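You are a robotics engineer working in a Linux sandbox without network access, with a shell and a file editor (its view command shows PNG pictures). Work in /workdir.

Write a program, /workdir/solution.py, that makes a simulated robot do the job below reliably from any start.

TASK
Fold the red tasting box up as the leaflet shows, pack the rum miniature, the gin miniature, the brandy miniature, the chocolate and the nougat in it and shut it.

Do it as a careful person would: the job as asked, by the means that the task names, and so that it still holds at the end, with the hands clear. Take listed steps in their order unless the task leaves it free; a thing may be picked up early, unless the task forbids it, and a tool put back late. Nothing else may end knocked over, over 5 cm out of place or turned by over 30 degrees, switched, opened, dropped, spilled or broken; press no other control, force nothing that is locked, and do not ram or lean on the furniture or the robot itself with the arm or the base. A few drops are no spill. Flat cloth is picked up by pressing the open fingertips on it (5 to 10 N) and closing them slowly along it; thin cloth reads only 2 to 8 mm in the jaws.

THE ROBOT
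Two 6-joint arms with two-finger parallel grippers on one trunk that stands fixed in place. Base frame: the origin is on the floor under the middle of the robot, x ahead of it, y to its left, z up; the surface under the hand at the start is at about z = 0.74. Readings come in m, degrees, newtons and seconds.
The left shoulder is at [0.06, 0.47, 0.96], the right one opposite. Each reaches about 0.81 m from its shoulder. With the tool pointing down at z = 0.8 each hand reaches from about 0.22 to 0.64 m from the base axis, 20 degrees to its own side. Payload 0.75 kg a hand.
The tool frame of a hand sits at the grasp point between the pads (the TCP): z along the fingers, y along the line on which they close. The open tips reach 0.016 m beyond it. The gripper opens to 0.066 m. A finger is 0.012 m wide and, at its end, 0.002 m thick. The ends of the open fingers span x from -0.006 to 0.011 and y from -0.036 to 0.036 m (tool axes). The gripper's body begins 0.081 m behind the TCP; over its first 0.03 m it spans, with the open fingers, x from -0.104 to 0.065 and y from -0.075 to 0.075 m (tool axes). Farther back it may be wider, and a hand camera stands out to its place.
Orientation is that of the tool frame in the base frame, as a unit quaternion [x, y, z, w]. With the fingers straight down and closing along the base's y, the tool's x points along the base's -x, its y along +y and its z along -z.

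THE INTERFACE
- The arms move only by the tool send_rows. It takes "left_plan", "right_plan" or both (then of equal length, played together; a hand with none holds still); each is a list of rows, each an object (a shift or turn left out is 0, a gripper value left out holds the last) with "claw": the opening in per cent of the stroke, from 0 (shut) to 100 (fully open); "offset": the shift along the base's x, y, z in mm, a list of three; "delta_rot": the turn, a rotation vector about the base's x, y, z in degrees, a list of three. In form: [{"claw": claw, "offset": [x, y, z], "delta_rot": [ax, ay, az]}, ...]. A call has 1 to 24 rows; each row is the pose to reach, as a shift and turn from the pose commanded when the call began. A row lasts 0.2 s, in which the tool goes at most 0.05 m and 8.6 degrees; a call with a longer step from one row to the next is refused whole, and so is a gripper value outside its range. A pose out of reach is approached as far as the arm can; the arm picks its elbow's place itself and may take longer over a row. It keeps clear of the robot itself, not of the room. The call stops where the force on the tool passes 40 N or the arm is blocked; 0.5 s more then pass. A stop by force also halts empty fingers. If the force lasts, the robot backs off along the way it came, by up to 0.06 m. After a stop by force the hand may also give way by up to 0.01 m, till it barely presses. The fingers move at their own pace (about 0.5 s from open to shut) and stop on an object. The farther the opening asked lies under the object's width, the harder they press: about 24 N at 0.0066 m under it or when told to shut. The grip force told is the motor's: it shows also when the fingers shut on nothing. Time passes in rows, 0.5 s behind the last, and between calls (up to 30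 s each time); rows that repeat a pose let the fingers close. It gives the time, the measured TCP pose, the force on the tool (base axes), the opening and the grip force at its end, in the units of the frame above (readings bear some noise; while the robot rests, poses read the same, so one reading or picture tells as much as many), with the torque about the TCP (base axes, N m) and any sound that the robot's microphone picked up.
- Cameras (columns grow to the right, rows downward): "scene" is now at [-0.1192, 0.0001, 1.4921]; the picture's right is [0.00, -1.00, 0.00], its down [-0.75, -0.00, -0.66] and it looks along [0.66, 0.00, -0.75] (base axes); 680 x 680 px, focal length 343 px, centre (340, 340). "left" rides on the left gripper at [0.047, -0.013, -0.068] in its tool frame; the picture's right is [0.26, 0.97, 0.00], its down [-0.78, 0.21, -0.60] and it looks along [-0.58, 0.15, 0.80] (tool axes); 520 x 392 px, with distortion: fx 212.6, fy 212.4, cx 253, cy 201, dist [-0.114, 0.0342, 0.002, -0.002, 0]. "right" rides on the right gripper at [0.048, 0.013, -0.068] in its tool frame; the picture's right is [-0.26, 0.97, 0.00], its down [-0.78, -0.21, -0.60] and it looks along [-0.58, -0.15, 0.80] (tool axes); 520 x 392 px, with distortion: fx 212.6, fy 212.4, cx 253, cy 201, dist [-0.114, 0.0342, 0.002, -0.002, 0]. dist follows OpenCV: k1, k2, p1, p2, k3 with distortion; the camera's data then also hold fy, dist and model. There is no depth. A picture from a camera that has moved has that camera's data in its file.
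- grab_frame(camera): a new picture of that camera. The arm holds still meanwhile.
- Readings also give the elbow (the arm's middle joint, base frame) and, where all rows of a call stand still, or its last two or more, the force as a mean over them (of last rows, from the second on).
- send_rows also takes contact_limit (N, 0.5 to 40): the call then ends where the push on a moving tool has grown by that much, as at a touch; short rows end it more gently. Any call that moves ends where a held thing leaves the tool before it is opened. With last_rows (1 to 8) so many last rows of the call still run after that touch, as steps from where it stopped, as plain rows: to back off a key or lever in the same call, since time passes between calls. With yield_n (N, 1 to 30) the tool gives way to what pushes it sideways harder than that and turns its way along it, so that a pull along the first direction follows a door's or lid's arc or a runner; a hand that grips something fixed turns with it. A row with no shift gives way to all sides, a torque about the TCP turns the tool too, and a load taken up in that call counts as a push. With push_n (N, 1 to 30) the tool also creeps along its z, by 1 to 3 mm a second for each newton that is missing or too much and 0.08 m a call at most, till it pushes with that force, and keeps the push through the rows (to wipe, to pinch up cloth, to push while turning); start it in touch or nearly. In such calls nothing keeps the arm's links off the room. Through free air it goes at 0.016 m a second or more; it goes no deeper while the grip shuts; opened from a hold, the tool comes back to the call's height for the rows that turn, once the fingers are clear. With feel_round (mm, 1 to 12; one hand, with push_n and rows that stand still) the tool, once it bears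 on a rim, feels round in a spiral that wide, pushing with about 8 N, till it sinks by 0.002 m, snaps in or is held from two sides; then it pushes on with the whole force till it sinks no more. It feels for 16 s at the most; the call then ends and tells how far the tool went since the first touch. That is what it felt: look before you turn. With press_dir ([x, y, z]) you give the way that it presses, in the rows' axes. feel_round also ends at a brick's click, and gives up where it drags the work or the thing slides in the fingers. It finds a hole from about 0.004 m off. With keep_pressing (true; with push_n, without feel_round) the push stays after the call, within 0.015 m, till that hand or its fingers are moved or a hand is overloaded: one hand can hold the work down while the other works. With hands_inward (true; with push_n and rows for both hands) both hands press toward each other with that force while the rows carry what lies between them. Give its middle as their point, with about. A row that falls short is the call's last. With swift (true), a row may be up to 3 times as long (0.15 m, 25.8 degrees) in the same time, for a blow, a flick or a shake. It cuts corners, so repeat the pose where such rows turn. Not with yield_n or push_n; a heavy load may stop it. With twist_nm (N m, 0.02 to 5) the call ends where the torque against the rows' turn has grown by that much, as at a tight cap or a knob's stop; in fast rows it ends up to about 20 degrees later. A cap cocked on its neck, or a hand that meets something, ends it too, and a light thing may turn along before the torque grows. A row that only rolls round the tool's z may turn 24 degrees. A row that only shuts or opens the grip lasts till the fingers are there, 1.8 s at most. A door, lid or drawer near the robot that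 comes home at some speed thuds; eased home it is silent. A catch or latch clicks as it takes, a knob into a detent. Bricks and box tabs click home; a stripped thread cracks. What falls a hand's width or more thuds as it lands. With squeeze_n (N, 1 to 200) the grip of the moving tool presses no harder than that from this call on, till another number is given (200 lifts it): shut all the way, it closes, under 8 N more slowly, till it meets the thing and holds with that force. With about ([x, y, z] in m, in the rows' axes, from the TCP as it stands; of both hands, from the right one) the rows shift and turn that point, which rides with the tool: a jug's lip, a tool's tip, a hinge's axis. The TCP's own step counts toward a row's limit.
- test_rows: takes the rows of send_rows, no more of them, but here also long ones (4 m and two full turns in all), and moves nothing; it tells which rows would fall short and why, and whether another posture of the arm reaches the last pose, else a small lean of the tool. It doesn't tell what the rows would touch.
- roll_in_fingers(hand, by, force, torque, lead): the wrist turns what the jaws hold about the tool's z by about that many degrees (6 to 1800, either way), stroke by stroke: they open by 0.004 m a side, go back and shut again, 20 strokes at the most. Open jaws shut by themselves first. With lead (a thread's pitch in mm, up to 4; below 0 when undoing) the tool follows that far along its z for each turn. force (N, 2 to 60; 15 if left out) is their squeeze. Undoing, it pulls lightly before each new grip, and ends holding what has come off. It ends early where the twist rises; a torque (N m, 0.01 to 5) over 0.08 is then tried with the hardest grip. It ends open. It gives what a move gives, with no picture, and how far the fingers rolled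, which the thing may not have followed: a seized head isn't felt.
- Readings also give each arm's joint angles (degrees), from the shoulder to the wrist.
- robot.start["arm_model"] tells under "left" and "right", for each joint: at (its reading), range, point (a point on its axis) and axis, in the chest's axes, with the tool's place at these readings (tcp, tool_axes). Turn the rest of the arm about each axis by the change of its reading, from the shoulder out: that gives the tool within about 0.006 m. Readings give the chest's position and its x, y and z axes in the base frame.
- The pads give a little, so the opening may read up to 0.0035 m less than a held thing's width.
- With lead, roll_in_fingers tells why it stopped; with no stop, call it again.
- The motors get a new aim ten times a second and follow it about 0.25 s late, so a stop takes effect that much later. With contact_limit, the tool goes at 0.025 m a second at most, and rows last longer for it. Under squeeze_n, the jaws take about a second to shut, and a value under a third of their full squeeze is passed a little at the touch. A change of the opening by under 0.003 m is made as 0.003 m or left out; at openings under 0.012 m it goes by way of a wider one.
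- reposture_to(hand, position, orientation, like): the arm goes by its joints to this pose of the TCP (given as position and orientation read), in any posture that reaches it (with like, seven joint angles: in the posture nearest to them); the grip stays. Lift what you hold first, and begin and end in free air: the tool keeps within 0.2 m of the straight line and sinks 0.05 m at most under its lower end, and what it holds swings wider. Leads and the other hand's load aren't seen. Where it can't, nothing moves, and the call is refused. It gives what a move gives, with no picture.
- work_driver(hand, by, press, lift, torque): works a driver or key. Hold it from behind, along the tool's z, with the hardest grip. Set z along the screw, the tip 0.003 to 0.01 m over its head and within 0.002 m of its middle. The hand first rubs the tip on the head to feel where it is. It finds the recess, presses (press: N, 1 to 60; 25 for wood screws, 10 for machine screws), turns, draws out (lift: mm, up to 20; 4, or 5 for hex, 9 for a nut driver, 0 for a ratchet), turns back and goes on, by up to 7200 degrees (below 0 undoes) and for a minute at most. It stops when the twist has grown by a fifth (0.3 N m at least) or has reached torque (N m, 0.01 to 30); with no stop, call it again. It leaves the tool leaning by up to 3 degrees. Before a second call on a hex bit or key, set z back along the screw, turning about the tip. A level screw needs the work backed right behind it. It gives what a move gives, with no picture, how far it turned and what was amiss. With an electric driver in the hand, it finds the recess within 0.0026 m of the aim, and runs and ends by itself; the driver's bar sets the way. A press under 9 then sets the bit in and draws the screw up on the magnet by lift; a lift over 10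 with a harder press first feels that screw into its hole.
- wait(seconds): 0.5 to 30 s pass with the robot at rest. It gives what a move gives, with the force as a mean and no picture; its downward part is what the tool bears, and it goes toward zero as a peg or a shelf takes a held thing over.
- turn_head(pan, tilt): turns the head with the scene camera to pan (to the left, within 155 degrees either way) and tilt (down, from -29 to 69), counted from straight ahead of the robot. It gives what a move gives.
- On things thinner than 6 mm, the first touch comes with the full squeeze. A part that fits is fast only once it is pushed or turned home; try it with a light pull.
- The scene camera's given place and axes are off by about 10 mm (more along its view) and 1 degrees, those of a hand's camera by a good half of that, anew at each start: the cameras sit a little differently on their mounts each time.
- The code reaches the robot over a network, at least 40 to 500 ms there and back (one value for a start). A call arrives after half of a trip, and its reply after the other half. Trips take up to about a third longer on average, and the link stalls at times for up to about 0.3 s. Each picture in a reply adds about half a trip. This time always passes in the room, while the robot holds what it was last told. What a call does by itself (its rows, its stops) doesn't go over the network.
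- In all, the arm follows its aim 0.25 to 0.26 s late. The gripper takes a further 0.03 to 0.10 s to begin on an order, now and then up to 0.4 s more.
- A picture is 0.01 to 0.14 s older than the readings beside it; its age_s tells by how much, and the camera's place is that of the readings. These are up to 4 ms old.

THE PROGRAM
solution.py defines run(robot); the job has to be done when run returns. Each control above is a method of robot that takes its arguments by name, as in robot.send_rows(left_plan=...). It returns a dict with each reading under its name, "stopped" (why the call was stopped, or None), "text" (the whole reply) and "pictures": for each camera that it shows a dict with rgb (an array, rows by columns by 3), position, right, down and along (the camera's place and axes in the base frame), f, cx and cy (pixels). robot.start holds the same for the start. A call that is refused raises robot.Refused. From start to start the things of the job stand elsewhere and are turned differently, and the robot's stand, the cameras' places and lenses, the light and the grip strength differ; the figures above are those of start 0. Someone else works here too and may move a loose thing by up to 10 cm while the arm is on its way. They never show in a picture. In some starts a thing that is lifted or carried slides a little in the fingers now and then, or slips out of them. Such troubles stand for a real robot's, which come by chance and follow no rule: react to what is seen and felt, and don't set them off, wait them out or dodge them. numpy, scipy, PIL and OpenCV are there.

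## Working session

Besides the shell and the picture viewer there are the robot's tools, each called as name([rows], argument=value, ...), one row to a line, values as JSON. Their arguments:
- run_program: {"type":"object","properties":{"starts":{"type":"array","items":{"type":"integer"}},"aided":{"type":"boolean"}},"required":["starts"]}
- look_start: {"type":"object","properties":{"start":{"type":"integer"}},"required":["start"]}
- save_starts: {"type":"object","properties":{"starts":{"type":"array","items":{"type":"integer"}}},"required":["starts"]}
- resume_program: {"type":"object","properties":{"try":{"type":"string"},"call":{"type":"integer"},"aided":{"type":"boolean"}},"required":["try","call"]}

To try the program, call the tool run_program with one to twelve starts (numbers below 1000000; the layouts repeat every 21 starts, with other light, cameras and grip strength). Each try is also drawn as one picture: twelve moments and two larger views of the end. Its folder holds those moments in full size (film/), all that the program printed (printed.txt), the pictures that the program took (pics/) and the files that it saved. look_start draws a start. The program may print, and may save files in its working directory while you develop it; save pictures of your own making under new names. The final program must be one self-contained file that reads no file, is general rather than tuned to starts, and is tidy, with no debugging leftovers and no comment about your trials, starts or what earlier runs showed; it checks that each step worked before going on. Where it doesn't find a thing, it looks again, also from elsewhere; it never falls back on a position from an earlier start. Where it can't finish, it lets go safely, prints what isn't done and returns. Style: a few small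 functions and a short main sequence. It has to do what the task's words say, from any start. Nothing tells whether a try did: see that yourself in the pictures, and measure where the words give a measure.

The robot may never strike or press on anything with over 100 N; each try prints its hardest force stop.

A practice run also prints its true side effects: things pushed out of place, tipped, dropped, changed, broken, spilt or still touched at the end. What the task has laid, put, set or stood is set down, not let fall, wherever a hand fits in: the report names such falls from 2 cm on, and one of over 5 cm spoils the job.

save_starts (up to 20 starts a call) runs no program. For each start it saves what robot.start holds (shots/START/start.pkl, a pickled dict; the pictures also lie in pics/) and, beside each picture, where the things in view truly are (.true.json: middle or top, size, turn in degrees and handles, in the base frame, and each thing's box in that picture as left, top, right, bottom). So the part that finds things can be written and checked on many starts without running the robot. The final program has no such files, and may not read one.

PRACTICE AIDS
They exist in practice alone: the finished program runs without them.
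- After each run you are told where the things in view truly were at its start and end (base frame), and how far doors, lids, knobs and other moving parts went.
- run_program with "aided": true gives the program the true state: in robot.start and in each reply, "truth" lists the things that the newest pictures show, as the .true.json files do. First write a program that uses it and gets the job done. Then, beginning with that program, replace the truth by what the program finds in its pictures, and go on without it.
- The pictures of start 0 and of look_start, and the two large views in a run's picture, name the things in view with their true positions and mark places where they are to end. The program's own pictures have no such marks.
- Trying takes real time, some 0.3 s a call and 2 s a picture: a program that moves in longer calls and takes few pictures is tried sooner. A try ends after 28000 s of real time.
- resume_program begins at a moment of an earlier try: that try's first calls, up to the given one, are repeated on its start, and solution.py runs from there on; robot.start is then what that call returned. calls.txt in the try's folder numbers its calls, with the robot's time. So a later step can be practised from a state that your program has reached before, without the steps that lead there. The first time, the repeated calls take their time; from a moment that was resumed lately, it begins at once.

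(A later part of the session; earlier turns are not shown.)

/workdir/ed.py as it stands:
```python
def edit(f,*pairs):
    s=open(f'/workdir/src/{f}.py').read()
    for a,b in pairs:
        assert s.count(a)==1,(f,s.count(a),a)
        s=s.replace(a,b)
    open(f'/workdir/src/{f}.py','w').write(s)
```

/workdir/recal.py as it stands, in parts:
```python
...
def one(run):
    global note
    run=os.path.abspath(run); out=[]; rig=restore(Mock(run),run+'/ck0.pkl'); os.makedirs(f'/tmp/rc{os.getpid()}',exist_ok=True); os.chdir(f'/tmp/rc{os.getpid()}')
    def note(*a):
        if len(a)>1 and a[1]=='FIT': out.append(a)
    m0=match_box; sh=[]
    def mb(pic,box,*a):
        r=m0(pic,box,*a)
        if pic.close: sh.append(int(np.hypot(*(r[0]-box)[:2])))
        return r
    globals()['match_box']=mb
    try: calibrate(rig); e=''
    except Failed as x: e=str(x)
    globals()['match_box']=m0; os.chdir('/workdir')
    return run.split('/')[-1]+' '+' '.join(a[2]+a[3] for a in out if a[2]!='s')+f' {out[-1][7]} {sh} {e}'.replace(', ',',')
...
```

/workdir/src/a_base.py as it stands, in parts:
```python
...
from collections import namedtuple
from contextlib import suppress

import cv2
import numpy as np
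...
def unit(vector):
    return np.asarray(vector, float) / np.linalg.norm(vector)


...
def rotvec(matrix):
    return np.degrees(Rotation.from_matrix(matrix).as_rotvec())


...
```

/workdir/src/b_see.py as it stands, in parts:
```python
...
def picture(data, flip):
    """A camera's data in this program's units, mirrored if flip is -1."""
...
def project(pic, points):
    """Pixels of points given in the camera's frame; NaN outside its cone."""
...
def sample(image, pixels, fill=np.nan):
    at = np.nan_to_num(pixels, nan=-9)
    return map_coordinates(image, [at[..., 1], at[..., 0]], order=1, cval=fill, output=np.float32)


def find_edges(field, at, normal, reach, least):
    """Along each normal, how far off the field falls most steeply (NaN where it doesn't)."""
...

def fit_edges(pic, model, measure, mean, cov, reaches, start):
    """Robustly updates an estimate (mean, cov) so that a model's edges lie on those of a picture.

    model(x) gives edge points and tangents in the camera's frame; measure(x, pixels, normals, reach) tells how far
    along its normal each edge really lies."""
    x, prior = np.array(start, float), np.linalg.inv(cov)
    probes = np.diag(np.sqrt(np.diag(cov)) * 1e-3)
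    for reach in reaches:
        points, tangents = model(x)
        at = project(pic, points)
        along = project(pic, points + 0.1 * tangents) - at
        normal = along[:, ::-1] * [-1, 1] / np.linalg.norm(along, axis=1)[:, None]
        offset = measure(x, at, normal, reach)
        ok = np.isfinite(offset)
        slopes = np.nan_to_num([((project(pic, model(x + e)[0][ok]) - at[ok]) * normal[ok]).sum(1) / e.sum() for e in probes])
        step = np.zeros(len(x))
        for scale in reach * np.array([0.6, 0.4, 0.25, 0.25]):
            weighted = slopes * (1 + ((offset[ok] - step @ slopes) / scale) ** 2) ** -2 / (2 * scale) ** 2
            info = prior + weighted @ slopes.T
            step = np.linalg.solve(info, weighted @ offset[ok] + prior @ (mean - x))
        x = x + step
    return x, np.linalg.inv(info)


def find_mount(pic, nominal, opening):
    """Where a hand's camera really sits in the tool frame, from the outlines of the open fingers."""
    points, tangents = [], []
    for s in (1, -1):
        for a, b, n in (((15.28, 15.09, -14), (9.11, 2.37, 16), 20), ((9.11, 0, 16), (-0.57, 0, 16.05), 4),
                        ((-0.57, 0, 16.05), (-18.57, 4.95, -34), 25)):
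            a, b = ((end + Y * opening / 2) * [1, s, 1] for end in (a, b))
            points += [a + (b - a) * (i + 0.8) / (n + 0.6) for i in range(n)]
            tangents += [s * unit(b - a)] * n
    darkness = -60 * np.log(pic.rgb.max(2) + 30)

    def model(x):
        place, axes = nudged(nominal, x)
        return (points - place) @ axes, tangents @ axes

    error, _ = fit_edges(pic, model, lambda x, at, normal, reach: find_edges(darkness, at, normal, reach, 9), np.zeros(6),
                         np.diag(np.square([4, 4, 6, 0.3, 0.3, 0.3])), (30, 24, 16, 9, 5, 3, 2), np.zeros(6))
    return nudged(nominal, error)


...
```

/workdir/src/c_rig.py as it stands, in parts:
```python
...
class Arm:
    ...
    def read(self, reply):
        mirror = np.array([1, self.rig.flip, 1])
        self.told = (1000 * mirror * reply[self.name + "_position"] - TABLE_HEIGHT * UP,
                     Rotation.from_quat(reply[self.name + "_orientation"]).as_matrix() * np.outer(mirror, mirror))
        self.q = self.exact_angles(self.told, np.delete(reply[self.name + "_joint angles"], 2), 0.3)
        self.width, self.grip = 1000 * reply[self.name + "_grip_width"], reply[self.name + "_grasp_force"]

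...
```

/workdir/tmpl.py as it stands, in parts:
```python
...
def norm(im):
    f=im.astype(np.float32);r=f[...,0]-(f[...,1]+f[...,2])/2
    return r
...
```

View /workdir/v/a.png

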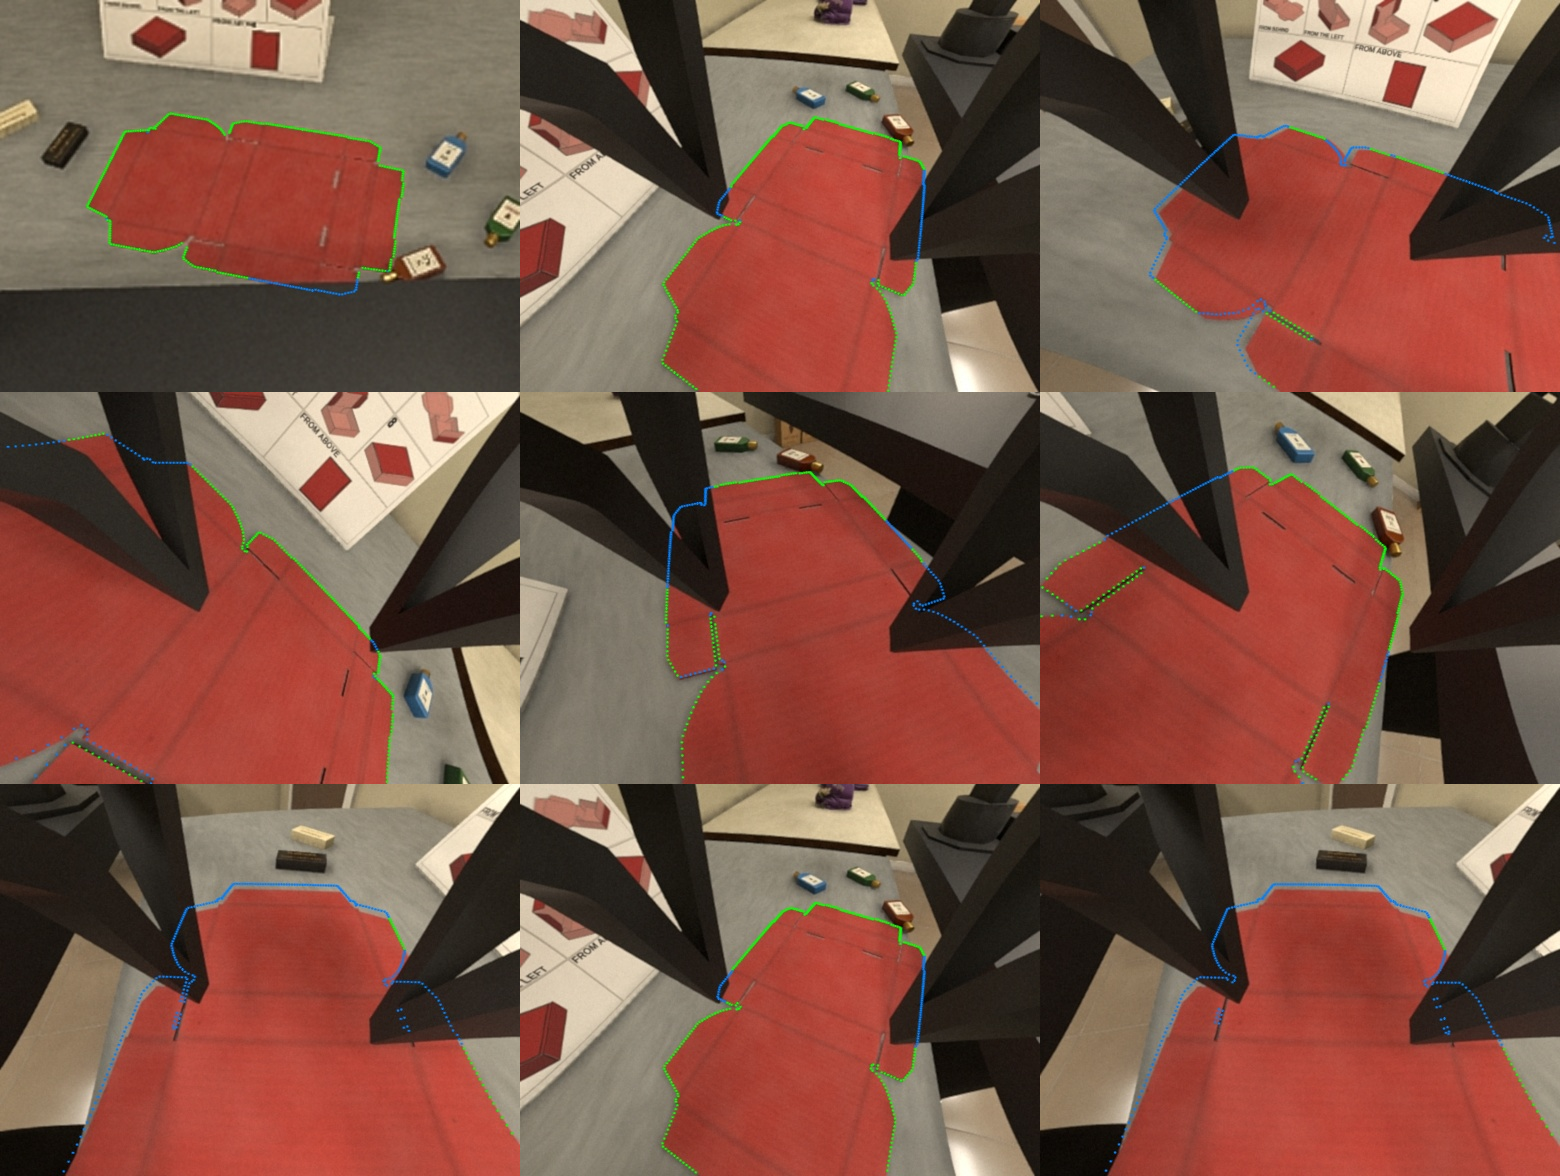

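```bash
cd /workdir && cat x4.py | head -30; cat > mounts.py <<'EOF'
"""mount estimates for recorded starts: offset, rotation, inlier count; overlay for chosen"""
import sys,glob,json,cv2,numpy as np
exec(open('/workdir/src/a_base.py').read()+open('/workdir/src/b_see.py').read())
import pickle
np.set_printoptions(precision=1,suppress=True,linewidth=200)
def load(p):
    d=json.load(open(p.replace('.png','.json'))); d={k:np.array(v) if isinstance(v,list) else v for k,v in d.items()}
    d['rgb']=cv2.imread(p)[:,:,::-1]; return d
seen=set(); ims=[]
for run in sorted(glob.glob('runs/08[0-9]_*')):
    st=run.split('_')[-1]
    try: d,arms,*_=pickle.load(open(run+'/ck0.pkl','rb'))
    except Exception: continue
    if st in seen: continue
    seen.add(st); s=''
    for a in arms:
        pic=picture(load(run+f'/pics/000_{a["name"]}.png'),d['flip']); nom=a['nominal']; m=a['mount']
        pts=[];tan=[]
        for sg in (1,-1):
            for p,q,n in (((15.28, 15.09, -14), (9.11, 2.37, 16), 20), ((9.11, 0, 16), (-0.57, 0, 16.05), 4),((-0.57, 0, 16.05), (-18.57, 4.95, -34), 25)):
                p,q=((e+Y*a['width']/2)*[1,sg,1] for e in (p,q)); pts+=[p+(q-p)*(i+.8)/(n+.6) for i in range(n)]; tan+=[sg*unit(q-p)]*n
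        P=(np.array(pts)-m[0])@m[1]; T=np.array(tan)@m[1]; u=project(pic,P); al=project(pic,P+.1*T)-u; nr=al[:,::-1]*[-1,1]/np.linalg.norm(al,axis=1)[:,None]
        off=find_edges(-60*np.log(pic.rgb.max(2)+30),u,nr,3,9)
        s+=f' {a["name"][0]} {m[0]-nom[0]} {rotvec(m[1]@nom[1].T)} ok {(np.abs(off)<.7).sum()}/{np.isfinite(off).sum()}'
        if st in sys.argv[1:]:
            im=np.ascontiguousarray(np.uint8(pic.rgb[:,:,::-1]))
            for x,o in zip(u,off): cv2.circle(im,tuple((x*16).astype(int).tolist()),14,(0,255,0) if abs(o)<.7 else (255,128,0),-1,cv2.LINE_AA,4)
            ims.append(im[::-1,::-1])
    print(st,s)
if ims: cv2.imwrite('v/a.png',np.hstack(ims))
EOF
python3 mounts.py start33
```

```text
exec(open('resight.py').read().replace("if __name__=='__main__':","if 0:"))
def load(p):
    data=json.load(open(p[:-4]+'.json')); data={k:np.array(v) if isinstance(v,list) else v for k,v in data.items()}
    data['rgb']=cv2.imread(p)[:,:,::-1]; return data
if __name__=='__main__':
  run='runs/082_start16'; rig=restore(None,run+'/ck1.pkl')
  pic=picture(load(run+'/pics/048_scene.png'),rig.flip); pic=pic._replace(pose=nudged(pic.pose,rig.x[-6:]))
  print(rig.table,table_colour(pic))
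  for y in(-330,0,330):
    spot,s=match_item(pic,rig.table,ITEMS['nougat'],np.array([450.,y,0,0]),240,range(0,360,15),3); print(spot,s,match_item(pic,rig.table,ITEMS['nougat'],spot,15,range(0,360,5),1.5))
  pl=Plan(pic,np.array([338,195,15.]),10,2); c=np.median(pl.rgb.reshape(-1,3),0); r,g,b=np.log((c+1)/rig.table); print(c,r-g,b-g,g, colour_shares(c[None,None],rig.table,list(COLOURS)))
  for f in sorted(glob.glob('shots/*/pics/000_scene.png'),key=lambda f:int(f.split('/')[1])):
    pic=picture(load(f),1); T=json.load(open(f[:-4]+'.true.json')); T=T if isinstance(T,list) else [v for v in T.values() if isinstance(v,list)][0]
    t=[t for t in T if t['name']=='nougat']
    if not t: continue
    tb=table_colour(pic); sp,sc=match_item(pic,tb,ITEMS['nougat'],np.r_[np.array(t[0]['centre'][:2])*1000,0,0],30,range(0,180,5),1.5)
    pl=Plan(pic,np.r_[sp[:2],19],10,2); c=np.median(pl.rgb.reshape(-1,3),0); r,g,b=np.log((c+1)/tb); print(f.split('/')[1],tb,c,'%.2f %.2f %.2f score %.2f'%(r-g,b-g,g,sc))
start0  l [0.  0.5 1.2] [-0.   0.2 -0. ] ok 98/98 r [-3.9 -6.8  2.5] [ 0.2  0.  -0.5] ok 96/96
start1  l [-2.8 -3.2 10.6] [-0.  -0.1  0.1] ok 96/96 r [-4.4  0.3  3.8] [ 0.2 -0.  -0.1] ok 96/96
start13  l [ 2.7 -1.   7.2] [ 0.2  0.2 -0.1] ok 98/98 r [ 0.8  5.5 -4. ] [ 0.2 -0.1 -0. ] ok 94/94
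start2  l [ 2.7  1.7 -4.5] [-0.3  0.1  0.1] ok 94/98 r [ 0.8 10.1 -2.3] [-0.  -0.1 -0.2] ok 89/90
start5  l [-2.2 -1.1  3.4] [-0.3  0.1  0.4] ok 96/98 r [-3.1 -3.4  8.8] [ 0.1  0.1 -0.2] ok 91/91
start9  l [-4.7  0.6  1.7] [-0.2  0.1  0.5] ok 98/98 r [ 2.3  1.4 -0.9] [ 0.1 -0.1 -0. ] ok 98/98
start12  l [-4.3  0.8  2.9] [-0.   0.1  0.2] ok 93/94 r [ 8.4  1.4 -1.2] [-0.3  0.1  0.2] ok 97/97
start14  l [-6.4  2.1  9.6] [ 0.2  0.  -0.3] ok 69/69 r [ 0.5 -2.1  2.9] [-0.4  0.1  0.5] ok 90/94
start15  l [2.1 1.9 4.4] [-0.2 -0.1  0.1] ok 97/98 r [ 2.6 -0.7 -4.6] [ 0.1 -0.2  0.1] ok 98/98
start16  l [ 7.1  3.2 -9.2] [-0.3  0.1  0.2] ok 94/98 r [ 1.7 -0.5 -3.4] [ 0.2 -0.1 -0.1] ok 95/98
start21  l [10.1  0.1 -2.9] [ 0.3  0.1 -0.4] ok 94/98 r [-2.2 -3.5  8.1] [-0.1  0.2  0.4] ok 95/98
start26  l [ 7.2 -5.4 -2.2] [ 0.1  0.1 -0.2] ok 98/98 r [-3.4  6.7  0.3] [-0.3 -0.   0.1] ok 84/87
start29  l [-7.3  4.   3.5] [-0.1 -0.1 -0.3] ok 97/97 r [-7.  -0.6  3.6] [ 0.2 -0.1  0.1] ok 94/96
start31  l [-6.2  4.7  2.7] [-0.3  0.   0.3] ok 98/98 r [ 1.9 -0.5 -1.9] [ 0.3  0.1 -0.3] ok 90/98
start32  l [4.2 2.1 1.8] [-0.3  0.1  0.3] ok 98/98 r [ 2.4 -0.3  3.8] [-0.3  0.2  0.4] ok 95/97
start7  l [ 5.6  2.  -3.5] [-0.1  0.2 -0.1] ok 95/98 r [-4.2  7.5 -2.4] [-0.  -0.1  0.4] ok 93/95
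start17  l [-2.1  0.9  5.6] [ 0.1 -0.  -0. ] ok 98/98 r [ 1.4 -0.6  8.3] [-0.1  0.1  0.3] ok 95/97
start18  l [ 2.1 -8.1  8. ] [0.3 0.  0.1] ok 96/96 r [ 4.  -4.8 -8.3] [ 0.2  0.1 -0.2] ok 94/98
start19  l [ 3.7  3.7 -6.4] [ 0.1 -0.1 -0.2] ok 98/98 r [-0.   0.7  1.2] [-0.1  0.2  0. ] ok 98/98
start20  l [ 3.4 -0.3 -8.4] [-0.2 -0.2  0.1] ok 97/98 r [ 1.3 -2.5  3.3] [0.  0.2 0.1] ok 96/97
start24  l [-2.6 -0.4 -1.8] [-0.2  0.  -0.2] ok 98/98 r [-8.5 -1.7  3.1] [-0.2 -0.2  0.2] ok 96/98
start25  l [-0.3  7.5  0.5] [-0.1  0.2 -0.3] ok 98/98 r [ 2.   0.5 -2.8] [-0.1 -0.2 -0.1] ok 98/98
start27  l [-0.9 -5.3  9. ] [ 0.   0.2 -0.1] ok 98/98 r [ 4.1 -0.9 -4.7] [-0.   0.  -0.1] ok 97/98
start30  l [12.4  1.5 -4.5] [-0.   0.1  0.2] ok 93/98 r [ 4.7  4.  -4.2] [ 0.2 -0.2 -0.2] ok 97/97
start33  l [-1.7  5.1 -1.8] [-0.1  0.1 -0. ] ok 46/62 r [-2.4  1.9  2.6] [ 0.2 -0.   0.1] ok 97/97
start34  l [ 1.8 -0.5  4.6] [ 0.2 -0.  -0.2] ok 98/98 r [ 11.4   1.6 -10.7] [ 0.1 -0.1 -0.1] ok 98/98
start36  l [ 2.6 -2.7 -1.1] [-0.3  0.1  0.4] ok 94/98 r [ 7.8 -3.2 -2.5] [-0.1  0.   0.3] ok 97/98
start39  l [ 1.6 -3.3  2.8] [ 0.2  0.  -0. ] ok 96/96 r [ 2.  -4.4 -6.7] [-0.1  0.1 -0.1] ok 98/98
```

View /workdir/v/a.png

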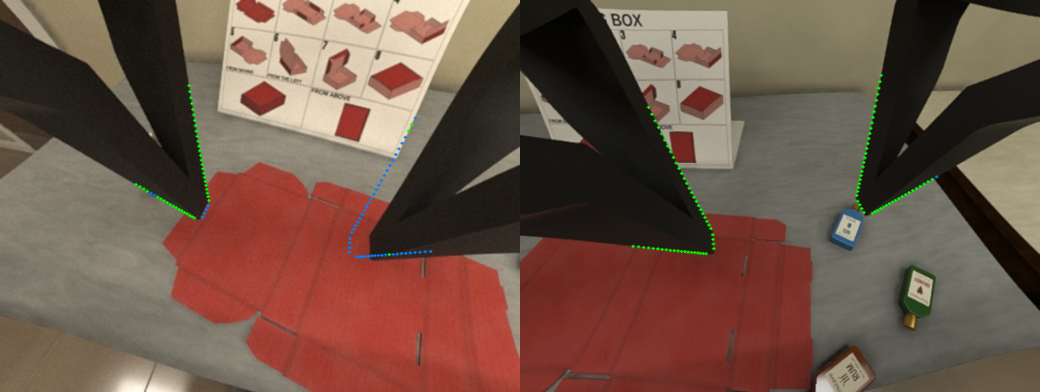

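```bash
cd /workdir && cp -r src old/src_084 && python3 - <<'EOF'
from ed import edit
edit('b_see',
('''def fit_edges(pic, model, measure, mean, cov, reaches, start):
''','''def edge_pixels(pic, points, tangents):
    """The pixels of edge points given in the camera's frame, and the edges' normals there."""
    at = project(pic, points)
    along = project(pic, points + 0.1 * tangents) - at
    return at, along[:, ::-1] * [-1, 1] / np.linalg.norm(along, axis=1)[:, None]


def fit_edges(pic, model, measure, mean, cov, reaches, start):
'''),
('''        points, tangents = model(x)
        at = project(pic, points)
        along = project(pic, points + 0.1 * tangents) - at
        normal = along[:, ::-1] * [-1, 1] / np.linalg.norm(along, axis=1)[:, None]
''','''        at, normal = edge_pixels(pic, *model(x))
'''),
('''    darkness = -60 * np.log(pic.rgb.max(2) + 30)
''','''    points, tangents, darkness = np.array(points), np.array(tangents), -60 * np.log(pic.rgb.max(2) + 30)
'''),
('''    error, _ = fit_edges(pic, model, lambda x, at, normal, reach: find_edges(darkness, at, normal, reach, 9), np.zeros(6),
                         np.diag(np.square([4, 4, 6, 0.3, 0.3, 0.3])), (30, 24, 16, 9, 5, 3, 2), np.zeros(6))
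''','''    def contrast(x):
        at, normal = edge_pixels(pic, *model(x))
        return np.nansum(np.clip(sample(darkness, at - 5 * normal) - sample(darkness, at + 5 * normal), 0, 25))

    rough = max((np.r_[shift, 0, 0, 0] for shift in product(np.arange(-20, 21, 2.5), repeat=3)), key=contrast)
    error, _ = fit_edges(pic, model, lambda x, at, normal, reach: find_edges(darkness, at, normal, reach, 9), np.zeros(6),
                         np.diag(np.square([4, 4, 6, 0.3, 0.3, 0.3])), (9, 7, 5, 3, 2), rough)
'''))
edit('a_base',('from contextlib import suppress\n','from contextlib import suppress\nfrom itertools import product\n'))
s=open('mounts.py').read()
s=s.replace("m=a['mount']","t=time.time(); m=find_mount(pic,nom,a['width']); t=time.time()-t; dm=np.linalg.norm(m[0]-a['mount'][0])").replace("import sys,","import time,sys,").replace("ok {(np","d{dm:.1f} {t:.1f}s ok {(np")
open('mounts.py','w').write(s)
EOF
python3 mounts.py start33 start14
```

```text
start0  l [0.  0.5 1.2] [-0.   0.2 -0. ] d0.0 0.5s ok 98/98 r [-3.9 -6.8  2.5] [ 0.2  0.  -0.5] d0.0 0.5s ok 96/97
start1  l [-2.8 -3.2 10.6] [-0.  -0.1  0.1] d0.0 0.6s ok 96/96 r [-4.4  0.3  3.8] [ 0.2 -0.  -0.1] d0.0 0.6s ok 96/96
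start13  l [ 2.7 -1.   7.2] [ 0.2  0.2 -0.1] d0.0 0.6s ok 98/98 r [ 0.8  5.5 -4. ] [ 0.2 -0.1 -0. ] d0.0 0.6s ok 94/94
start2  l [ 2.7  1.7 -4.5] [-0.3  0.1  0.1] d0.0 0.6s ok 94/98 r [ 0.8 10.1 -2.3] [-0.  -0.1 -0.2] d0.0 0.6s ok 89/90
start5  l [-2.2 -1.1  3.4] [-0.3  0.1  0.4] d0.0 0.6s ok 96/98 r [-3.1 -3.4  8.8] [ 0.1  0.1 -0.2] d0.0 0.6s ok 91/91
start9  l [-4.7  0.6  1.7] [-0.2  0.1  0.5] d0.0 0.6s ok 98/98 r [ 2.3  1.4 -0.9] [ 0.1 -0.1 -0. ] d0.0 0.6s ok 98/98
start12  l [-4.3  0.8  2.9] [-0.   0.1  0.2] d0.0 0.6s ok 93/94 r [ 8.4  1.4 -1.2] [-0.3  0.1  0.2] d0.0 0.6s ok 97/97
start14  l [-7.1  3.8 12.1] [0.2 0.1 0.1] d3.1 0.6s ok 98/98 r [ 0.5 -2.1  2.9] [-0.4  0.1  0.5] d0.0 0.6s ok 90/94
start15  l [2.1 1.9 4.4] [-0.2 -0.1  0.1] d0.0 0.6s ok 97/98 r [ 2.6 -0.7 -4.6] [ 0.1 -0.2  0.1] d0.0 0.6s ok 98/98
start16  l [ 7.1  3.2 -9.2] [-0.3  0.1  0.2] d0.0 0.6s ok 94/98 r [ 1.7 -0.5 -3.4] [ 0.2 -0.1 -0.1] d0.0 0.6s ok 95/98
start21  l [10.1  0.1 -2.9] [ 0.3  0.1 -0.4] d0.0 0.6s ok 94/98 r [-2.2 -3.5  8.1] [-0.1  0.2  0.4] d0.0 0.6s ok 95/98
start26  l [ 7.2 -5.4 -2.1] [ 0.1  0.1 -0.2] d0.0 0.6s ok 98/98 r [-3.4  6.7  0.3] [-0.3 -0.   0.1] d0.0 0.6s ok 84/87
start29  l [-7.3  4.   3.5] [-0.1 -0.1 -0.3] d0.0 0.6s ok 97/97 r [-7.  -0.6  3.6] [ 0.2 -0.1  0.1] d0.0 0.6s ok 94/96
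start31  l [-6.2  4.7  2.7] [-0.3  0.   0.3] d0.0 0.6s ok 98/98 r [ 1.9 -0.5 -1.9] [ 0.3  0.1 -0.3] d0.0 0.6s ok 90/98
start32  l [4.2 2.1 1.8] [-0.3  0.1  0.3] d0.0 0.6s ok 98/98 r [ 2.4 -0.3  3.8] [-0.3  0.2  0.4] d0.0 0.6s ok 95/97
start7  l [ 5.6  2.  -3.5] [-0.1  0.2 -0.1] d0.0 0.5s ok 95/98 r [-4.2  7.5 -2.4] [-0.  -0.1  0.4] d0.0 0.6s ok 93/95
start17  l [-2.1  0.9  5.6] [ 0.1 -0.  -0. ] d0.0 0.6s ok 98/98 r [ 1.4 -0.6  8.3] [-0.1  0.1  0.3] d0.0 0.6s ok 95/97
start18  l [ 2.1 -8.1  8. ] [0.3 0.  0.1] d0.0 0.6s ok 96/96 r [ 4.  -4.8 -8.3] [ 0.2  0.1 -0.2] d0.0 0.5s ok 94/98
start19  l [ 3.7  3.7 -6.4] [ 0.1 -0.1 -0.2] d0.0 0.5s ok 98/98 r [-0.   0.7  1.2] [-0.1  0.2  0. ] d0.0 0.6s ok 98/98
start20  l [ 3.4 -0.3 -8.4] [-0.2 -0.2  0.1] d0.0 0.6s ok 97/98 r [ 1.3 -2.5  3.3] [0.  0.2 0.1] d0.0 0.6s ok 96/97
start24  l [-2.6 -0.4 -1.8] [-0.2  0.  -0.2] d0.0 0.6s ok 98/98 r [-8.5 -1.7  3.1] [-0.2 -0.2  0.2] d0.0 0.6s ok 96/98
start25  l [-0.3  7.5  0.5] [-0.1  0.2 -0.3] d0.0 0.6s ok 98/98 r [ 2.   0.5 -2.8] [-0.1 -0.2 -0.1] d0.0 0.6s ok 98/98
start27  l [-0.9 -5.3  9. ] [ 0.   0.2 -0.1] d0.0 0.6s ok 98/98 r [ 4.1 -0.9 -4.7] [-0.   0.  -0.1] d0.0 0.6s ok 97/98
start30  l [12.4  1.5 -4.5] [-0.   0.1  0.2] d0.0 0.6s ok 93/98 r [ 4.7  4.  -4.2] [ 0.2 -0.2 -0.2] d0.0 0.6s ok 97/97
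start33  l [-5.8  9.4  9.1] [-0.3 -0.   0.2] d12.5 0.6s ok 96/98 r [-2.4  1.9  2.6] [ 0.2 -0.   0.1] d0.0 0.6s ok 97/97
start34  l [ 1.8 -0.5  4.6] [ 0.2 -0.  -0.2] d0.0 0.6s ok 98/98 r [ 11.4   1.6 -10.7] [ 0.1 -0.1 -0.1] d0.0 0.6s ok 98/98
start36  l [ 2.6 -2.7 -1.1] [-0.3  0.1  0.4] d0.0 0.6s ok 94/98 r [ 7.8 -3.2 -2.5] [-0.1  0.   0.3] d0.0 0.6s ok 97/98
start39  l [ 1.6 -3.3  2.8] [ 0.2  0.  -0. ] d0.0 0.6s ok 96/96 r [ 2.  -4.4 -6.7] [-0.1  0.1 -0.1] d0.0 0.6s ok 98/98
```

View /workdir/v/a.png

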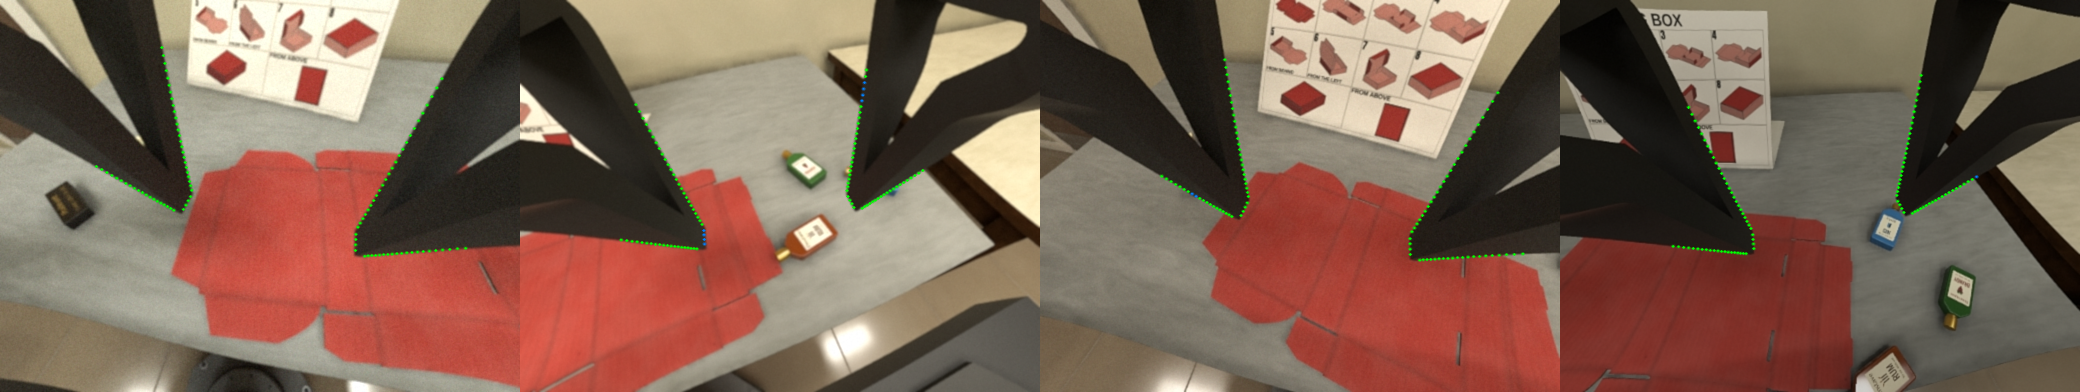

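```bash
cd /workdir; grep -E "FIT|FAIL" runs/084_start30/trace.txt | head -20 | cut -c1-200; ./tr 084_start30 36 125 | cut -c1-200
```

```text
3 FIT s 229/230 box [ 336.3 -192.5   16.8] err [ 6.3 -7.5 -0.2]  [ 1.1 -0.7 -0.   0.5  0.7 -0. ]
5 FIT s 230/230 box [ 335.9 -192.2   16.8] err [ 5.9 -7.2 -0.2]  [ 0.8 -0.8  0.1  0.5  0.7 -0. ]
6 FIT L 250/250 box [ 331.  -188.9   17.3] err [ 1.  -3.9  0.3]  [ 0.1 -0.1 -0.2  1.5  1.1 -2.   0.8 -0.   0.7]
8 FIT L 111/112 box [ 330.5 -185.2   16.6] err [ 0.5 -0.2 -0.4]  [-0.6 -0.1 -0.6  1.5  1.2 -3.2  0.7 -1.2 -0.9]
10 FIT L 149/198 box [ 330.3 -185.2   16.5] err [ 0.3 -0.2 -0.5]  [-0.7 -0.  -0.4  1.6  0.8 -3.4  0.9 -0.9  1. ]
13 FIT L 148/152 box [ 331.5 -185.7   16.3] err [ 1.5 -0.7 -0.7]  [-0.8  0.6 -1.   1.3  1.1 -3.6  0.3 -1.4  2.8]
15 FIT L 222/228 box [ 330.8 -185.    16.2] err [ 0.8  0.  -0.8]  [-0.8  0.5 -0.8  1.4  1.1 -3.8  0.6 -2.2  2.2]
18 FIT L 100/100 box [ 330.8 -184.8   16.2] err [ 0.8  0.2 -0.8]  [-0.8  0.4 -0.8  1.3  1.  -3.7  0.9 -2.1  1.6]
21 FIT s 229/230 box [ 330.8 -184.9   16.2] err [ 0.8  0.1 -0.8]  [-3.   9.5  0.4  0.6  0.7 -0.5]
22 FIT R 116/146 box [ 334.4 -183.7   16.5] err [ 4.4  1.3 -0.5]  [-0.3 -0.9 -1.   7.3 -0.8  3.7 -0.6  0.3  1.1]
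24 FIT R 92/112 box [ 332.6 -178.7   16.4] err [ 2.6  6.3 -0.6]  [-0.4 -0.2 -0.8  8.6 -1.8  2.8 -0.  -5.6  4.2]
26 FIT R 5/20 box [ 332.8 -178.7   16.4] err [ 2.8  6.3 -0.6]  [-0.6 -0.1 -1.   8.8 -1.6  2.6  0.1 -5.4  3.9]
29 FIT R 87/157 box [ 334.8 -178.5   16.6] err [ 4.8  6.5 -0.4]  [-0.9 -0.3 -0.7  9.  -1.7  1.4 -0.6 -4.8  4.4]
31 FIT R 54/116 box [ 336.7 -181.1   16.9] err [ 6.7  3.9 -0.1]  [-1.8 -1.   0.2  9.3 -1.8  0.1  0.3 -0.5  3.9]
34 FIT R 94/132 box [ 336.4 -181.3   16.9] err [ 6.4  3.7 -0.1]  [-1.9 -1.   0.2  9.4 -1.7  0.   0.5 -0.3  4. ]
50 FAILED go<settle<lift stopped in row 1 (right hand): the force on the tool passed its limit at 41 N (the readings are from after the stop); the commanded pose is now the measured one
64 FAILED go<settle<lift stopped in row 1 (right hand): the force on the tool passed its limit at 46 N (the readings are from after the stop); the commanded pose is now the measured one
98 FAILED work<lift<take stopped in row 1 (right hand): the force on the tool passed its limit at 40 N (the readings are from after the stop); the commanded pose is now the measured one
99 FAILED work<set_down<carry stopped in row 1 (right hand): the force on the tool changed by as much as was asked; the commanded pose now lies on the row's line, as far along as the tool got
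118 FAILED work<put<carry stopped in row 1 (right hand): the force on the tool passed its limit at 56 N (the readings are from after the stop); the commanded pose is now the measured one
37 travel<survey L[246 459 267] e[0 0 -2] F[-6 4 -2] w66.0 g0 | | 330 -185 17 
39 travel<step_aside L[165 576 246] e[0 -2 2] F[3 -3 2] w66.0 g0 | | 330 -185 17 
39 SURVEY rum [298. -425.5 95.] err [7. 3.5] gin [523. -397. 350.] err [9. 4.] bran [287.5 -578.5 30.] err [8.5 2.5] choc [250. 250.5 210.] err [4. 8.5] noug [470.5 263.5 95.] err
40 travel<take R[-156 -341 119] e[17 26 58] F[-1 0 2] w66.0 g0 | | 330 -185 17 
41 travel<take R[-173 -368 59] e[-1 0 -2] F[1 -1 2] w66.0 g0 | | 330 -185 17 
42 SIGHT brandy miniature [284.5 -572.5 31. 0.] moved [-3. 6. 1.] err [5.5 8.5 -1.] score 1.83 tilt 0
43 settle<lift R[-176 -361 28] e[-2 0 -2] F[1 -1 2] w66.0 g0 | | 330 -185 17 
44 settle<lift R[-175 -361 28] e[-2 1 -2] F[0 0 -3] w66.0 g0 | | 330 -185 17 
45 settle<lift R[-172 -363 32] e[1 -1 2] F[0 0 -3] w66.0 g0 | | 330 -185 17 
46 settle<lift R[-173 -362 29] e[0 -1 -1] F[-1 0 2] w66.0 g0 | | 330 -185 17 
47 settle<lift R[-174 -361 10] e[-1 0 4] F[-4 4 24] w65.0 g0 | | 330 -185 17 
48 settle<lift R[-174 -362 10] e[-1 0 4] F[-11 9 33] w64.5 g0 | | 330 -185 17 
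49 settle<lift R[-174 -362 10] e[-1 -1 4] F[-10 9 37] w64.5 g0 | | 330 -185 17 
50 settle<lift R[-174 -361 10] e[-1 1 4] F[1 3 7] w65.5 g0 | | 330 -185 17 !! stopped in row 1 (right hand): the force on the tool passed its limit at 41 N (the readings are from after the stop); the 
50 FAILED settle<lift stopped in row 1 (right hand): the force on the tool passed its limit at 41 N (the readings are from after the stop); the commanded pose is now the measured one
51 let_go<set_down R[-170 -365 15] e[4 -4 3] F[0 0 -3] w66.0 g0 | | 330 -185 17 
52 let_go<set_down R[-170 -364 75] e[4 -3 2] F[-1 1 -3] w66.0 g0 | | 330 -185 17 
53 travel<step_aside L[166 578 245] e[1 0 1] F[-2 0 1] w66.0 g0 | | 330 -185 17 
54 travel<step_aside R[-106 -271 235] e[-28 -48 -9] F[-3 0 -2] w66.0 g0 | | 330 -185 17 
55 travel<step_aside R[-76 -229 245] e[4 -4 1] F[-2 0 -2] w66.0 g0 | | 330 -185 17 
56 SURVEY bran [287.5 -578.5 30.] err
57 travel<take R[-155 -339 121] e[17 27 60] F[1 -1 2] w66.0 g0 | | 330 -185 17 
58 travel<take R[-173 -366 62] e[0 2 1] F[1 0 2] w66.0 g0 | | 330 -185 17 
59 SIGHT brandy miniature [285.5 -572.5 31. 0.] moved [-2. 6. 1.] err [6.5 8.5 -1.] score 1.84 tilt 0
60 settle<lift R[-174 -361 30] e[-2 1 0] F[0 -1 2] w66.0 g0 | | 330 -185 17 
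61 settle<lift R[-174 -362 10] e[-1 0 4] F[-3 3 22] w65.3 g0 | | 330 -185 17 
62 settle<lift R[-173 -363 10] e[-1 -1 4] F[-10 6 30] w64.7 g0 | | 330 -185 17 
63 settle<lift R[-173 -363 10] e[0 -1 4] F[-10 9 38] w64.5 g0 | | 330 -185 17 
64 settle<lift R[-173 -362 10] e[-1 0 4] F[0 4 6] w65.5 g0 | | 330 -185 17 !! stopped in row 1 (right hand): the force on the tool passed its limit at 46 N (the readings are from after the stop); the 
64 FAILED settle<lift stopped in row 1 (right hand): the force on the tool passed its limit at 46 N (the readings are from after the stop); the commanded pose is now the measured one
65 let_go<set_down R[-169 -364 16] e[4 -2 4] F[0 0 -2] w66.0 g0 | | 330 -185 17 
66 let_go<set_down R[-168 -366 74] e[5 -4 2] F[0 1 -3] w66.0 g0 | | 330 -185 17 
67 travel<step_aside L[167 578 246] e[2 -1 2] F[3 0 -1] w66.0 g0 | | 330 -185 17 
68 travel<step_aside R[-105 -272 236] e[-27 -49 -8] F[-2 0 -2] w66.0 g0 | | 330 -185 17 
69 travel<step_aside R[-75 -229 245] e[5 -4 1] F[-3 0 -2] w66.0 g0 | | 330 -185 17 
70 SURVEY bran [287.5 -578.5 30.] err
71 travel<take R[-156 -340 122] e[16 26 61] F[0 1 2] w66.0 g0 | | 330 -185 17 
72 travel<take R[-174 -366 62] e[-2 2 1] F[0 -1 2] w66.0 g0 | | 330 -185 17 
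73 SIGHT brandy miniature [285.5 -572.5 31. 0.] moved [-2. 6. 1.] err [6.5 8.5 -1.] score 1.82 tilt 0
74 settle<lift R[-175 -361 30] e[-2 0 0] F[0 -1 2] w66.0 g0 | | 330 -185 17 
75 settle<lift R[-173 -362 29] e[-1 0 -1] F[-2 0 2] w66.0 g0 | | 330 -185 17 
76 settle<lift R[-173 -362 10] e[-1 0 4] F[-5 2 20] w65.5 g0 | | 330 -185 17 
77 settle<lift R[-173 -363 10] e[-1 -1 4] F[-7 6 28] w65.0 g0 | | 330 -185 17 
78 settle<lift R[-173 -363 10] e[-1 -1 4] F[-10 7 28] w64.7 g0 | | 330 -185 17 
79 settle<lift R[-173 -363 10] e[-1 -1 4] F[-11 8 32] w64.7 g0 | | 330 -185 17 
80 settle<lift R[-173 -363 10] e[-1 -1 4] F[-12 7 34] w64.7 g0 | | 330 -185 17 
81 lift<take R[-169 -372 9] e[3 -10 3] F[-6 -4 30] w41.9 g33 | | 330 -185 17 
82 lift<take R[-166 -364 24] e[6 -2 -2] F[1 -1 -4] w41.6 g33 | | 330 -185 17 
83 travel<carry R[-12 -261 22] e[-4 2 -4] F[-1 1 0] w41.6 g33 | | 330 -185 17 
84 settle<put R[-13 -260 22] e[-4 2 -4] F[-4 0 0] w41.6 g33 | | 330 -185 17 
85 settle<put R[-6 -262 27] e[2 1 1] F[-1 -1 -3] w41.6 g33 | | 330 -185 17 
86 settle<put R[-6 -262 27] e[2 1 1] F[4 1 -3] w41.6 g33 | | 330 -185 17 
87 settle<put R[-7 -262 27] e[1 0 1] F[1 1 1] w41.6 g33 | | 330 -185 17 
88 settle<put R[-10 -262 23] e[-1 1 -3] F[0 1 0] w41.6 g33 | | 330 -185 17 
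89 put<carry R[-8 -263 9] e[0 0 5] F[-8 3 22] w41.6 g33 | | 330 -185 17 
90 put<carry R[-10 -263 9] e[-2 0 5] F[-9 3 23] w47.1 g0 | | 330 -185 17 
91 put<carry R[-6 -263 61] e[2 0 1] F[-1 1 -2] w48.6 g0 | | 330 -185 17 
92 put<carry R[-4 -263 62] e[4 0 3] F[2 0 -2] w59.8 g0 | | 330 -185 17 
93 SIGHT brandy miniature [402. -425. 93. 0.] moved [-3. 0. 3.] err [7. 8. 0.] score 1.74 tilt 0
94 travel<take R[-110 -233 60] e[0 -1 -1] F[2 0 2] w63.7 g0 | | 330 -185 17 
95 SIGHT rum miniature [297. -418.5 95. 0.] moved [-1. 7. 0.] err [6. 10.5 0.] score 1.89 tilt 0
96 settle<lift R[-109 -225 30] e[0 0 0] F[0 0 2] w63.7 g0 | | 330 -185 17 
97 settle<lift R[-109 -224 6] e[0 1 0] F[-1 -2 9] w63.7 g1 | | 330 -185 17 
98 lift<take R[-109 -224 6] e[0 1 0] F[0 2 3] w41.1 g33 | | 330 -185 17 !! stopped in row 1 (right hand): the force on the tool passed its limit at 40 N (the readings are from after the stop); the com
98 FAILED lift<take stopped in row 1 (right hand): the force on the tool passed its limit at 40 N (the readings are from after the stop); the commanded pose is now the measured one
99 set_down<carry R[-109 -224 6] e[0 0 4] F[-2 -1 4] w41.1 g33 | | 330 -185 17 !! stopped in row 1 (right hand): the force on the tool changed by as much as was asked; the commanded pose now lies on t
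99 FAILED set_down<carry stopped in row 1 (right hand): the force on the tool changed by as much as was asked; the commanded pose now lies on the row's line, as far along as the tool got
100 let_go<set_down R[-106 -226 12] e[3 -1 4] F[1 -1 -2] w66.0 g0 | | 330 -185 17 
101 let_go<set_down R[-103 -224 71] e[6 0 3] F[0 1 -3] w66.0 g0 | | 330 -185 17 
102 travel<step_aside L[166 578 247] e[1 -1 3] F[-1 0 0] w66.0 g0 | | 330 -185 17 
103 travel<step_aside R[-74 -227 245] e[5 -2 1] F[-4 -1 -1] w66.0 g0 | | 330 -185 17 
104 SURVEY rum [298. -425.5 95.] err
105 travel<take R[-113 -232 60] e[-3 0 -1] F[1 0 1] w66.0 g0 | | 330 -185 17 
106 SIGHT rum miniature [296. -418.5 94. 0.] moved [-2. 7. -1.] err [6. 10.5 0.] score 1.93 tilt 0
107 settle<lift R[-110 -225 30] e[0 0 0] F[1 -1 2] w66.0 g0 | | 330 -185 17 
108 settle<lift R[-111 -224 7] e[-1 1 1] F[0 -1 2] w66.0 g0 | | 330 -185 17 
109 settle<lift R[-111 -224 6] e[-1 1 0] F[-6 0 7] w65.5 g0 | | 330 -185 17 
110 lift<take R[-110 -224 6] e[0 1 0] F[-6 1 8] w41.1 g33 | | 330 -185 17 
111 lift<take R[-107 -224 28] e[3 1 2] F[-1 0 -4] w41.1 g34 | | 330 -185 17 
112 travel<carry R[-93 -258 24] e[-2 1 -2] F[0 1 2] w41.1 g33 | | 330 -185 17 
113 settle<put R[-94 -257 24] e[-3 1 -2] F[0 1 0] w41.1 g33 | | 330 -185 17 
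114 settle<put R[-92 -257 26] e[-1 1 0] F[-1 0 -3] w41.1 g33 | | 330 -185 17 
115 settle<put R[-89 -259 27] e[2 0 1] F[-1 0 -3] w41.1 g33 | | 330 -185 17 
116 settle<put R[-91 -258 26] e[-1 0 0] F[4 -1 -4] w41.1 g33 | | 330 -185 17 
117 put<carry R[-93 -257 7] e[-3 1 2] F[-9 2 23] w41.1 g33 | | 330 -185 17 
118 put<carry R[-97 -256 8] e[-7 2 3] F[-1 2 8] w48.9 g0 | | 330 -185 17 !! stopped in row 1 (right hand): the force on the tool passed its limit at 56 N (the readings are from after the stop); the co
118 FAILED put<carry stopped in row 1 (right hand): the force on the tool passed its limit at 56 N (the readings are from after the stop); the commanded pose is now the measured one
119 let_go<set_down R[-97 -257 12] e[0 -1 2] F[-1 0 -2] w66.0 g0 | | 330 -185 17 
120 let_go<set_down R[-91 -258 73] e[6 -2 3] F[-1 1 -2] w66.0 g0 | | 330 -185 17 
121 travel<step_aside L[166 579 245] e[1 0 1] F[-2 0 0] w66.0 g0 | | 330 -185 17 
122 travel<step_aside R[-73 -227 245] e[6 -2 1] F[-2 0 -1] w66.0 g0 | | 330 -185 17 
123 SURVEY rum [320.5 -452.5 90.] err
124 travel<take R[106 -260 63] e[-1 -4 2] F[1 -2 2] w66.0 g0 | | 330 -185 17 
125 SIGHT gin miniature [523. -387. 349. 0.] moved [0. 10. -1.] err [9. 14. 360.] score 1.54 tilt 0
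ENDED the box is out of sight
```

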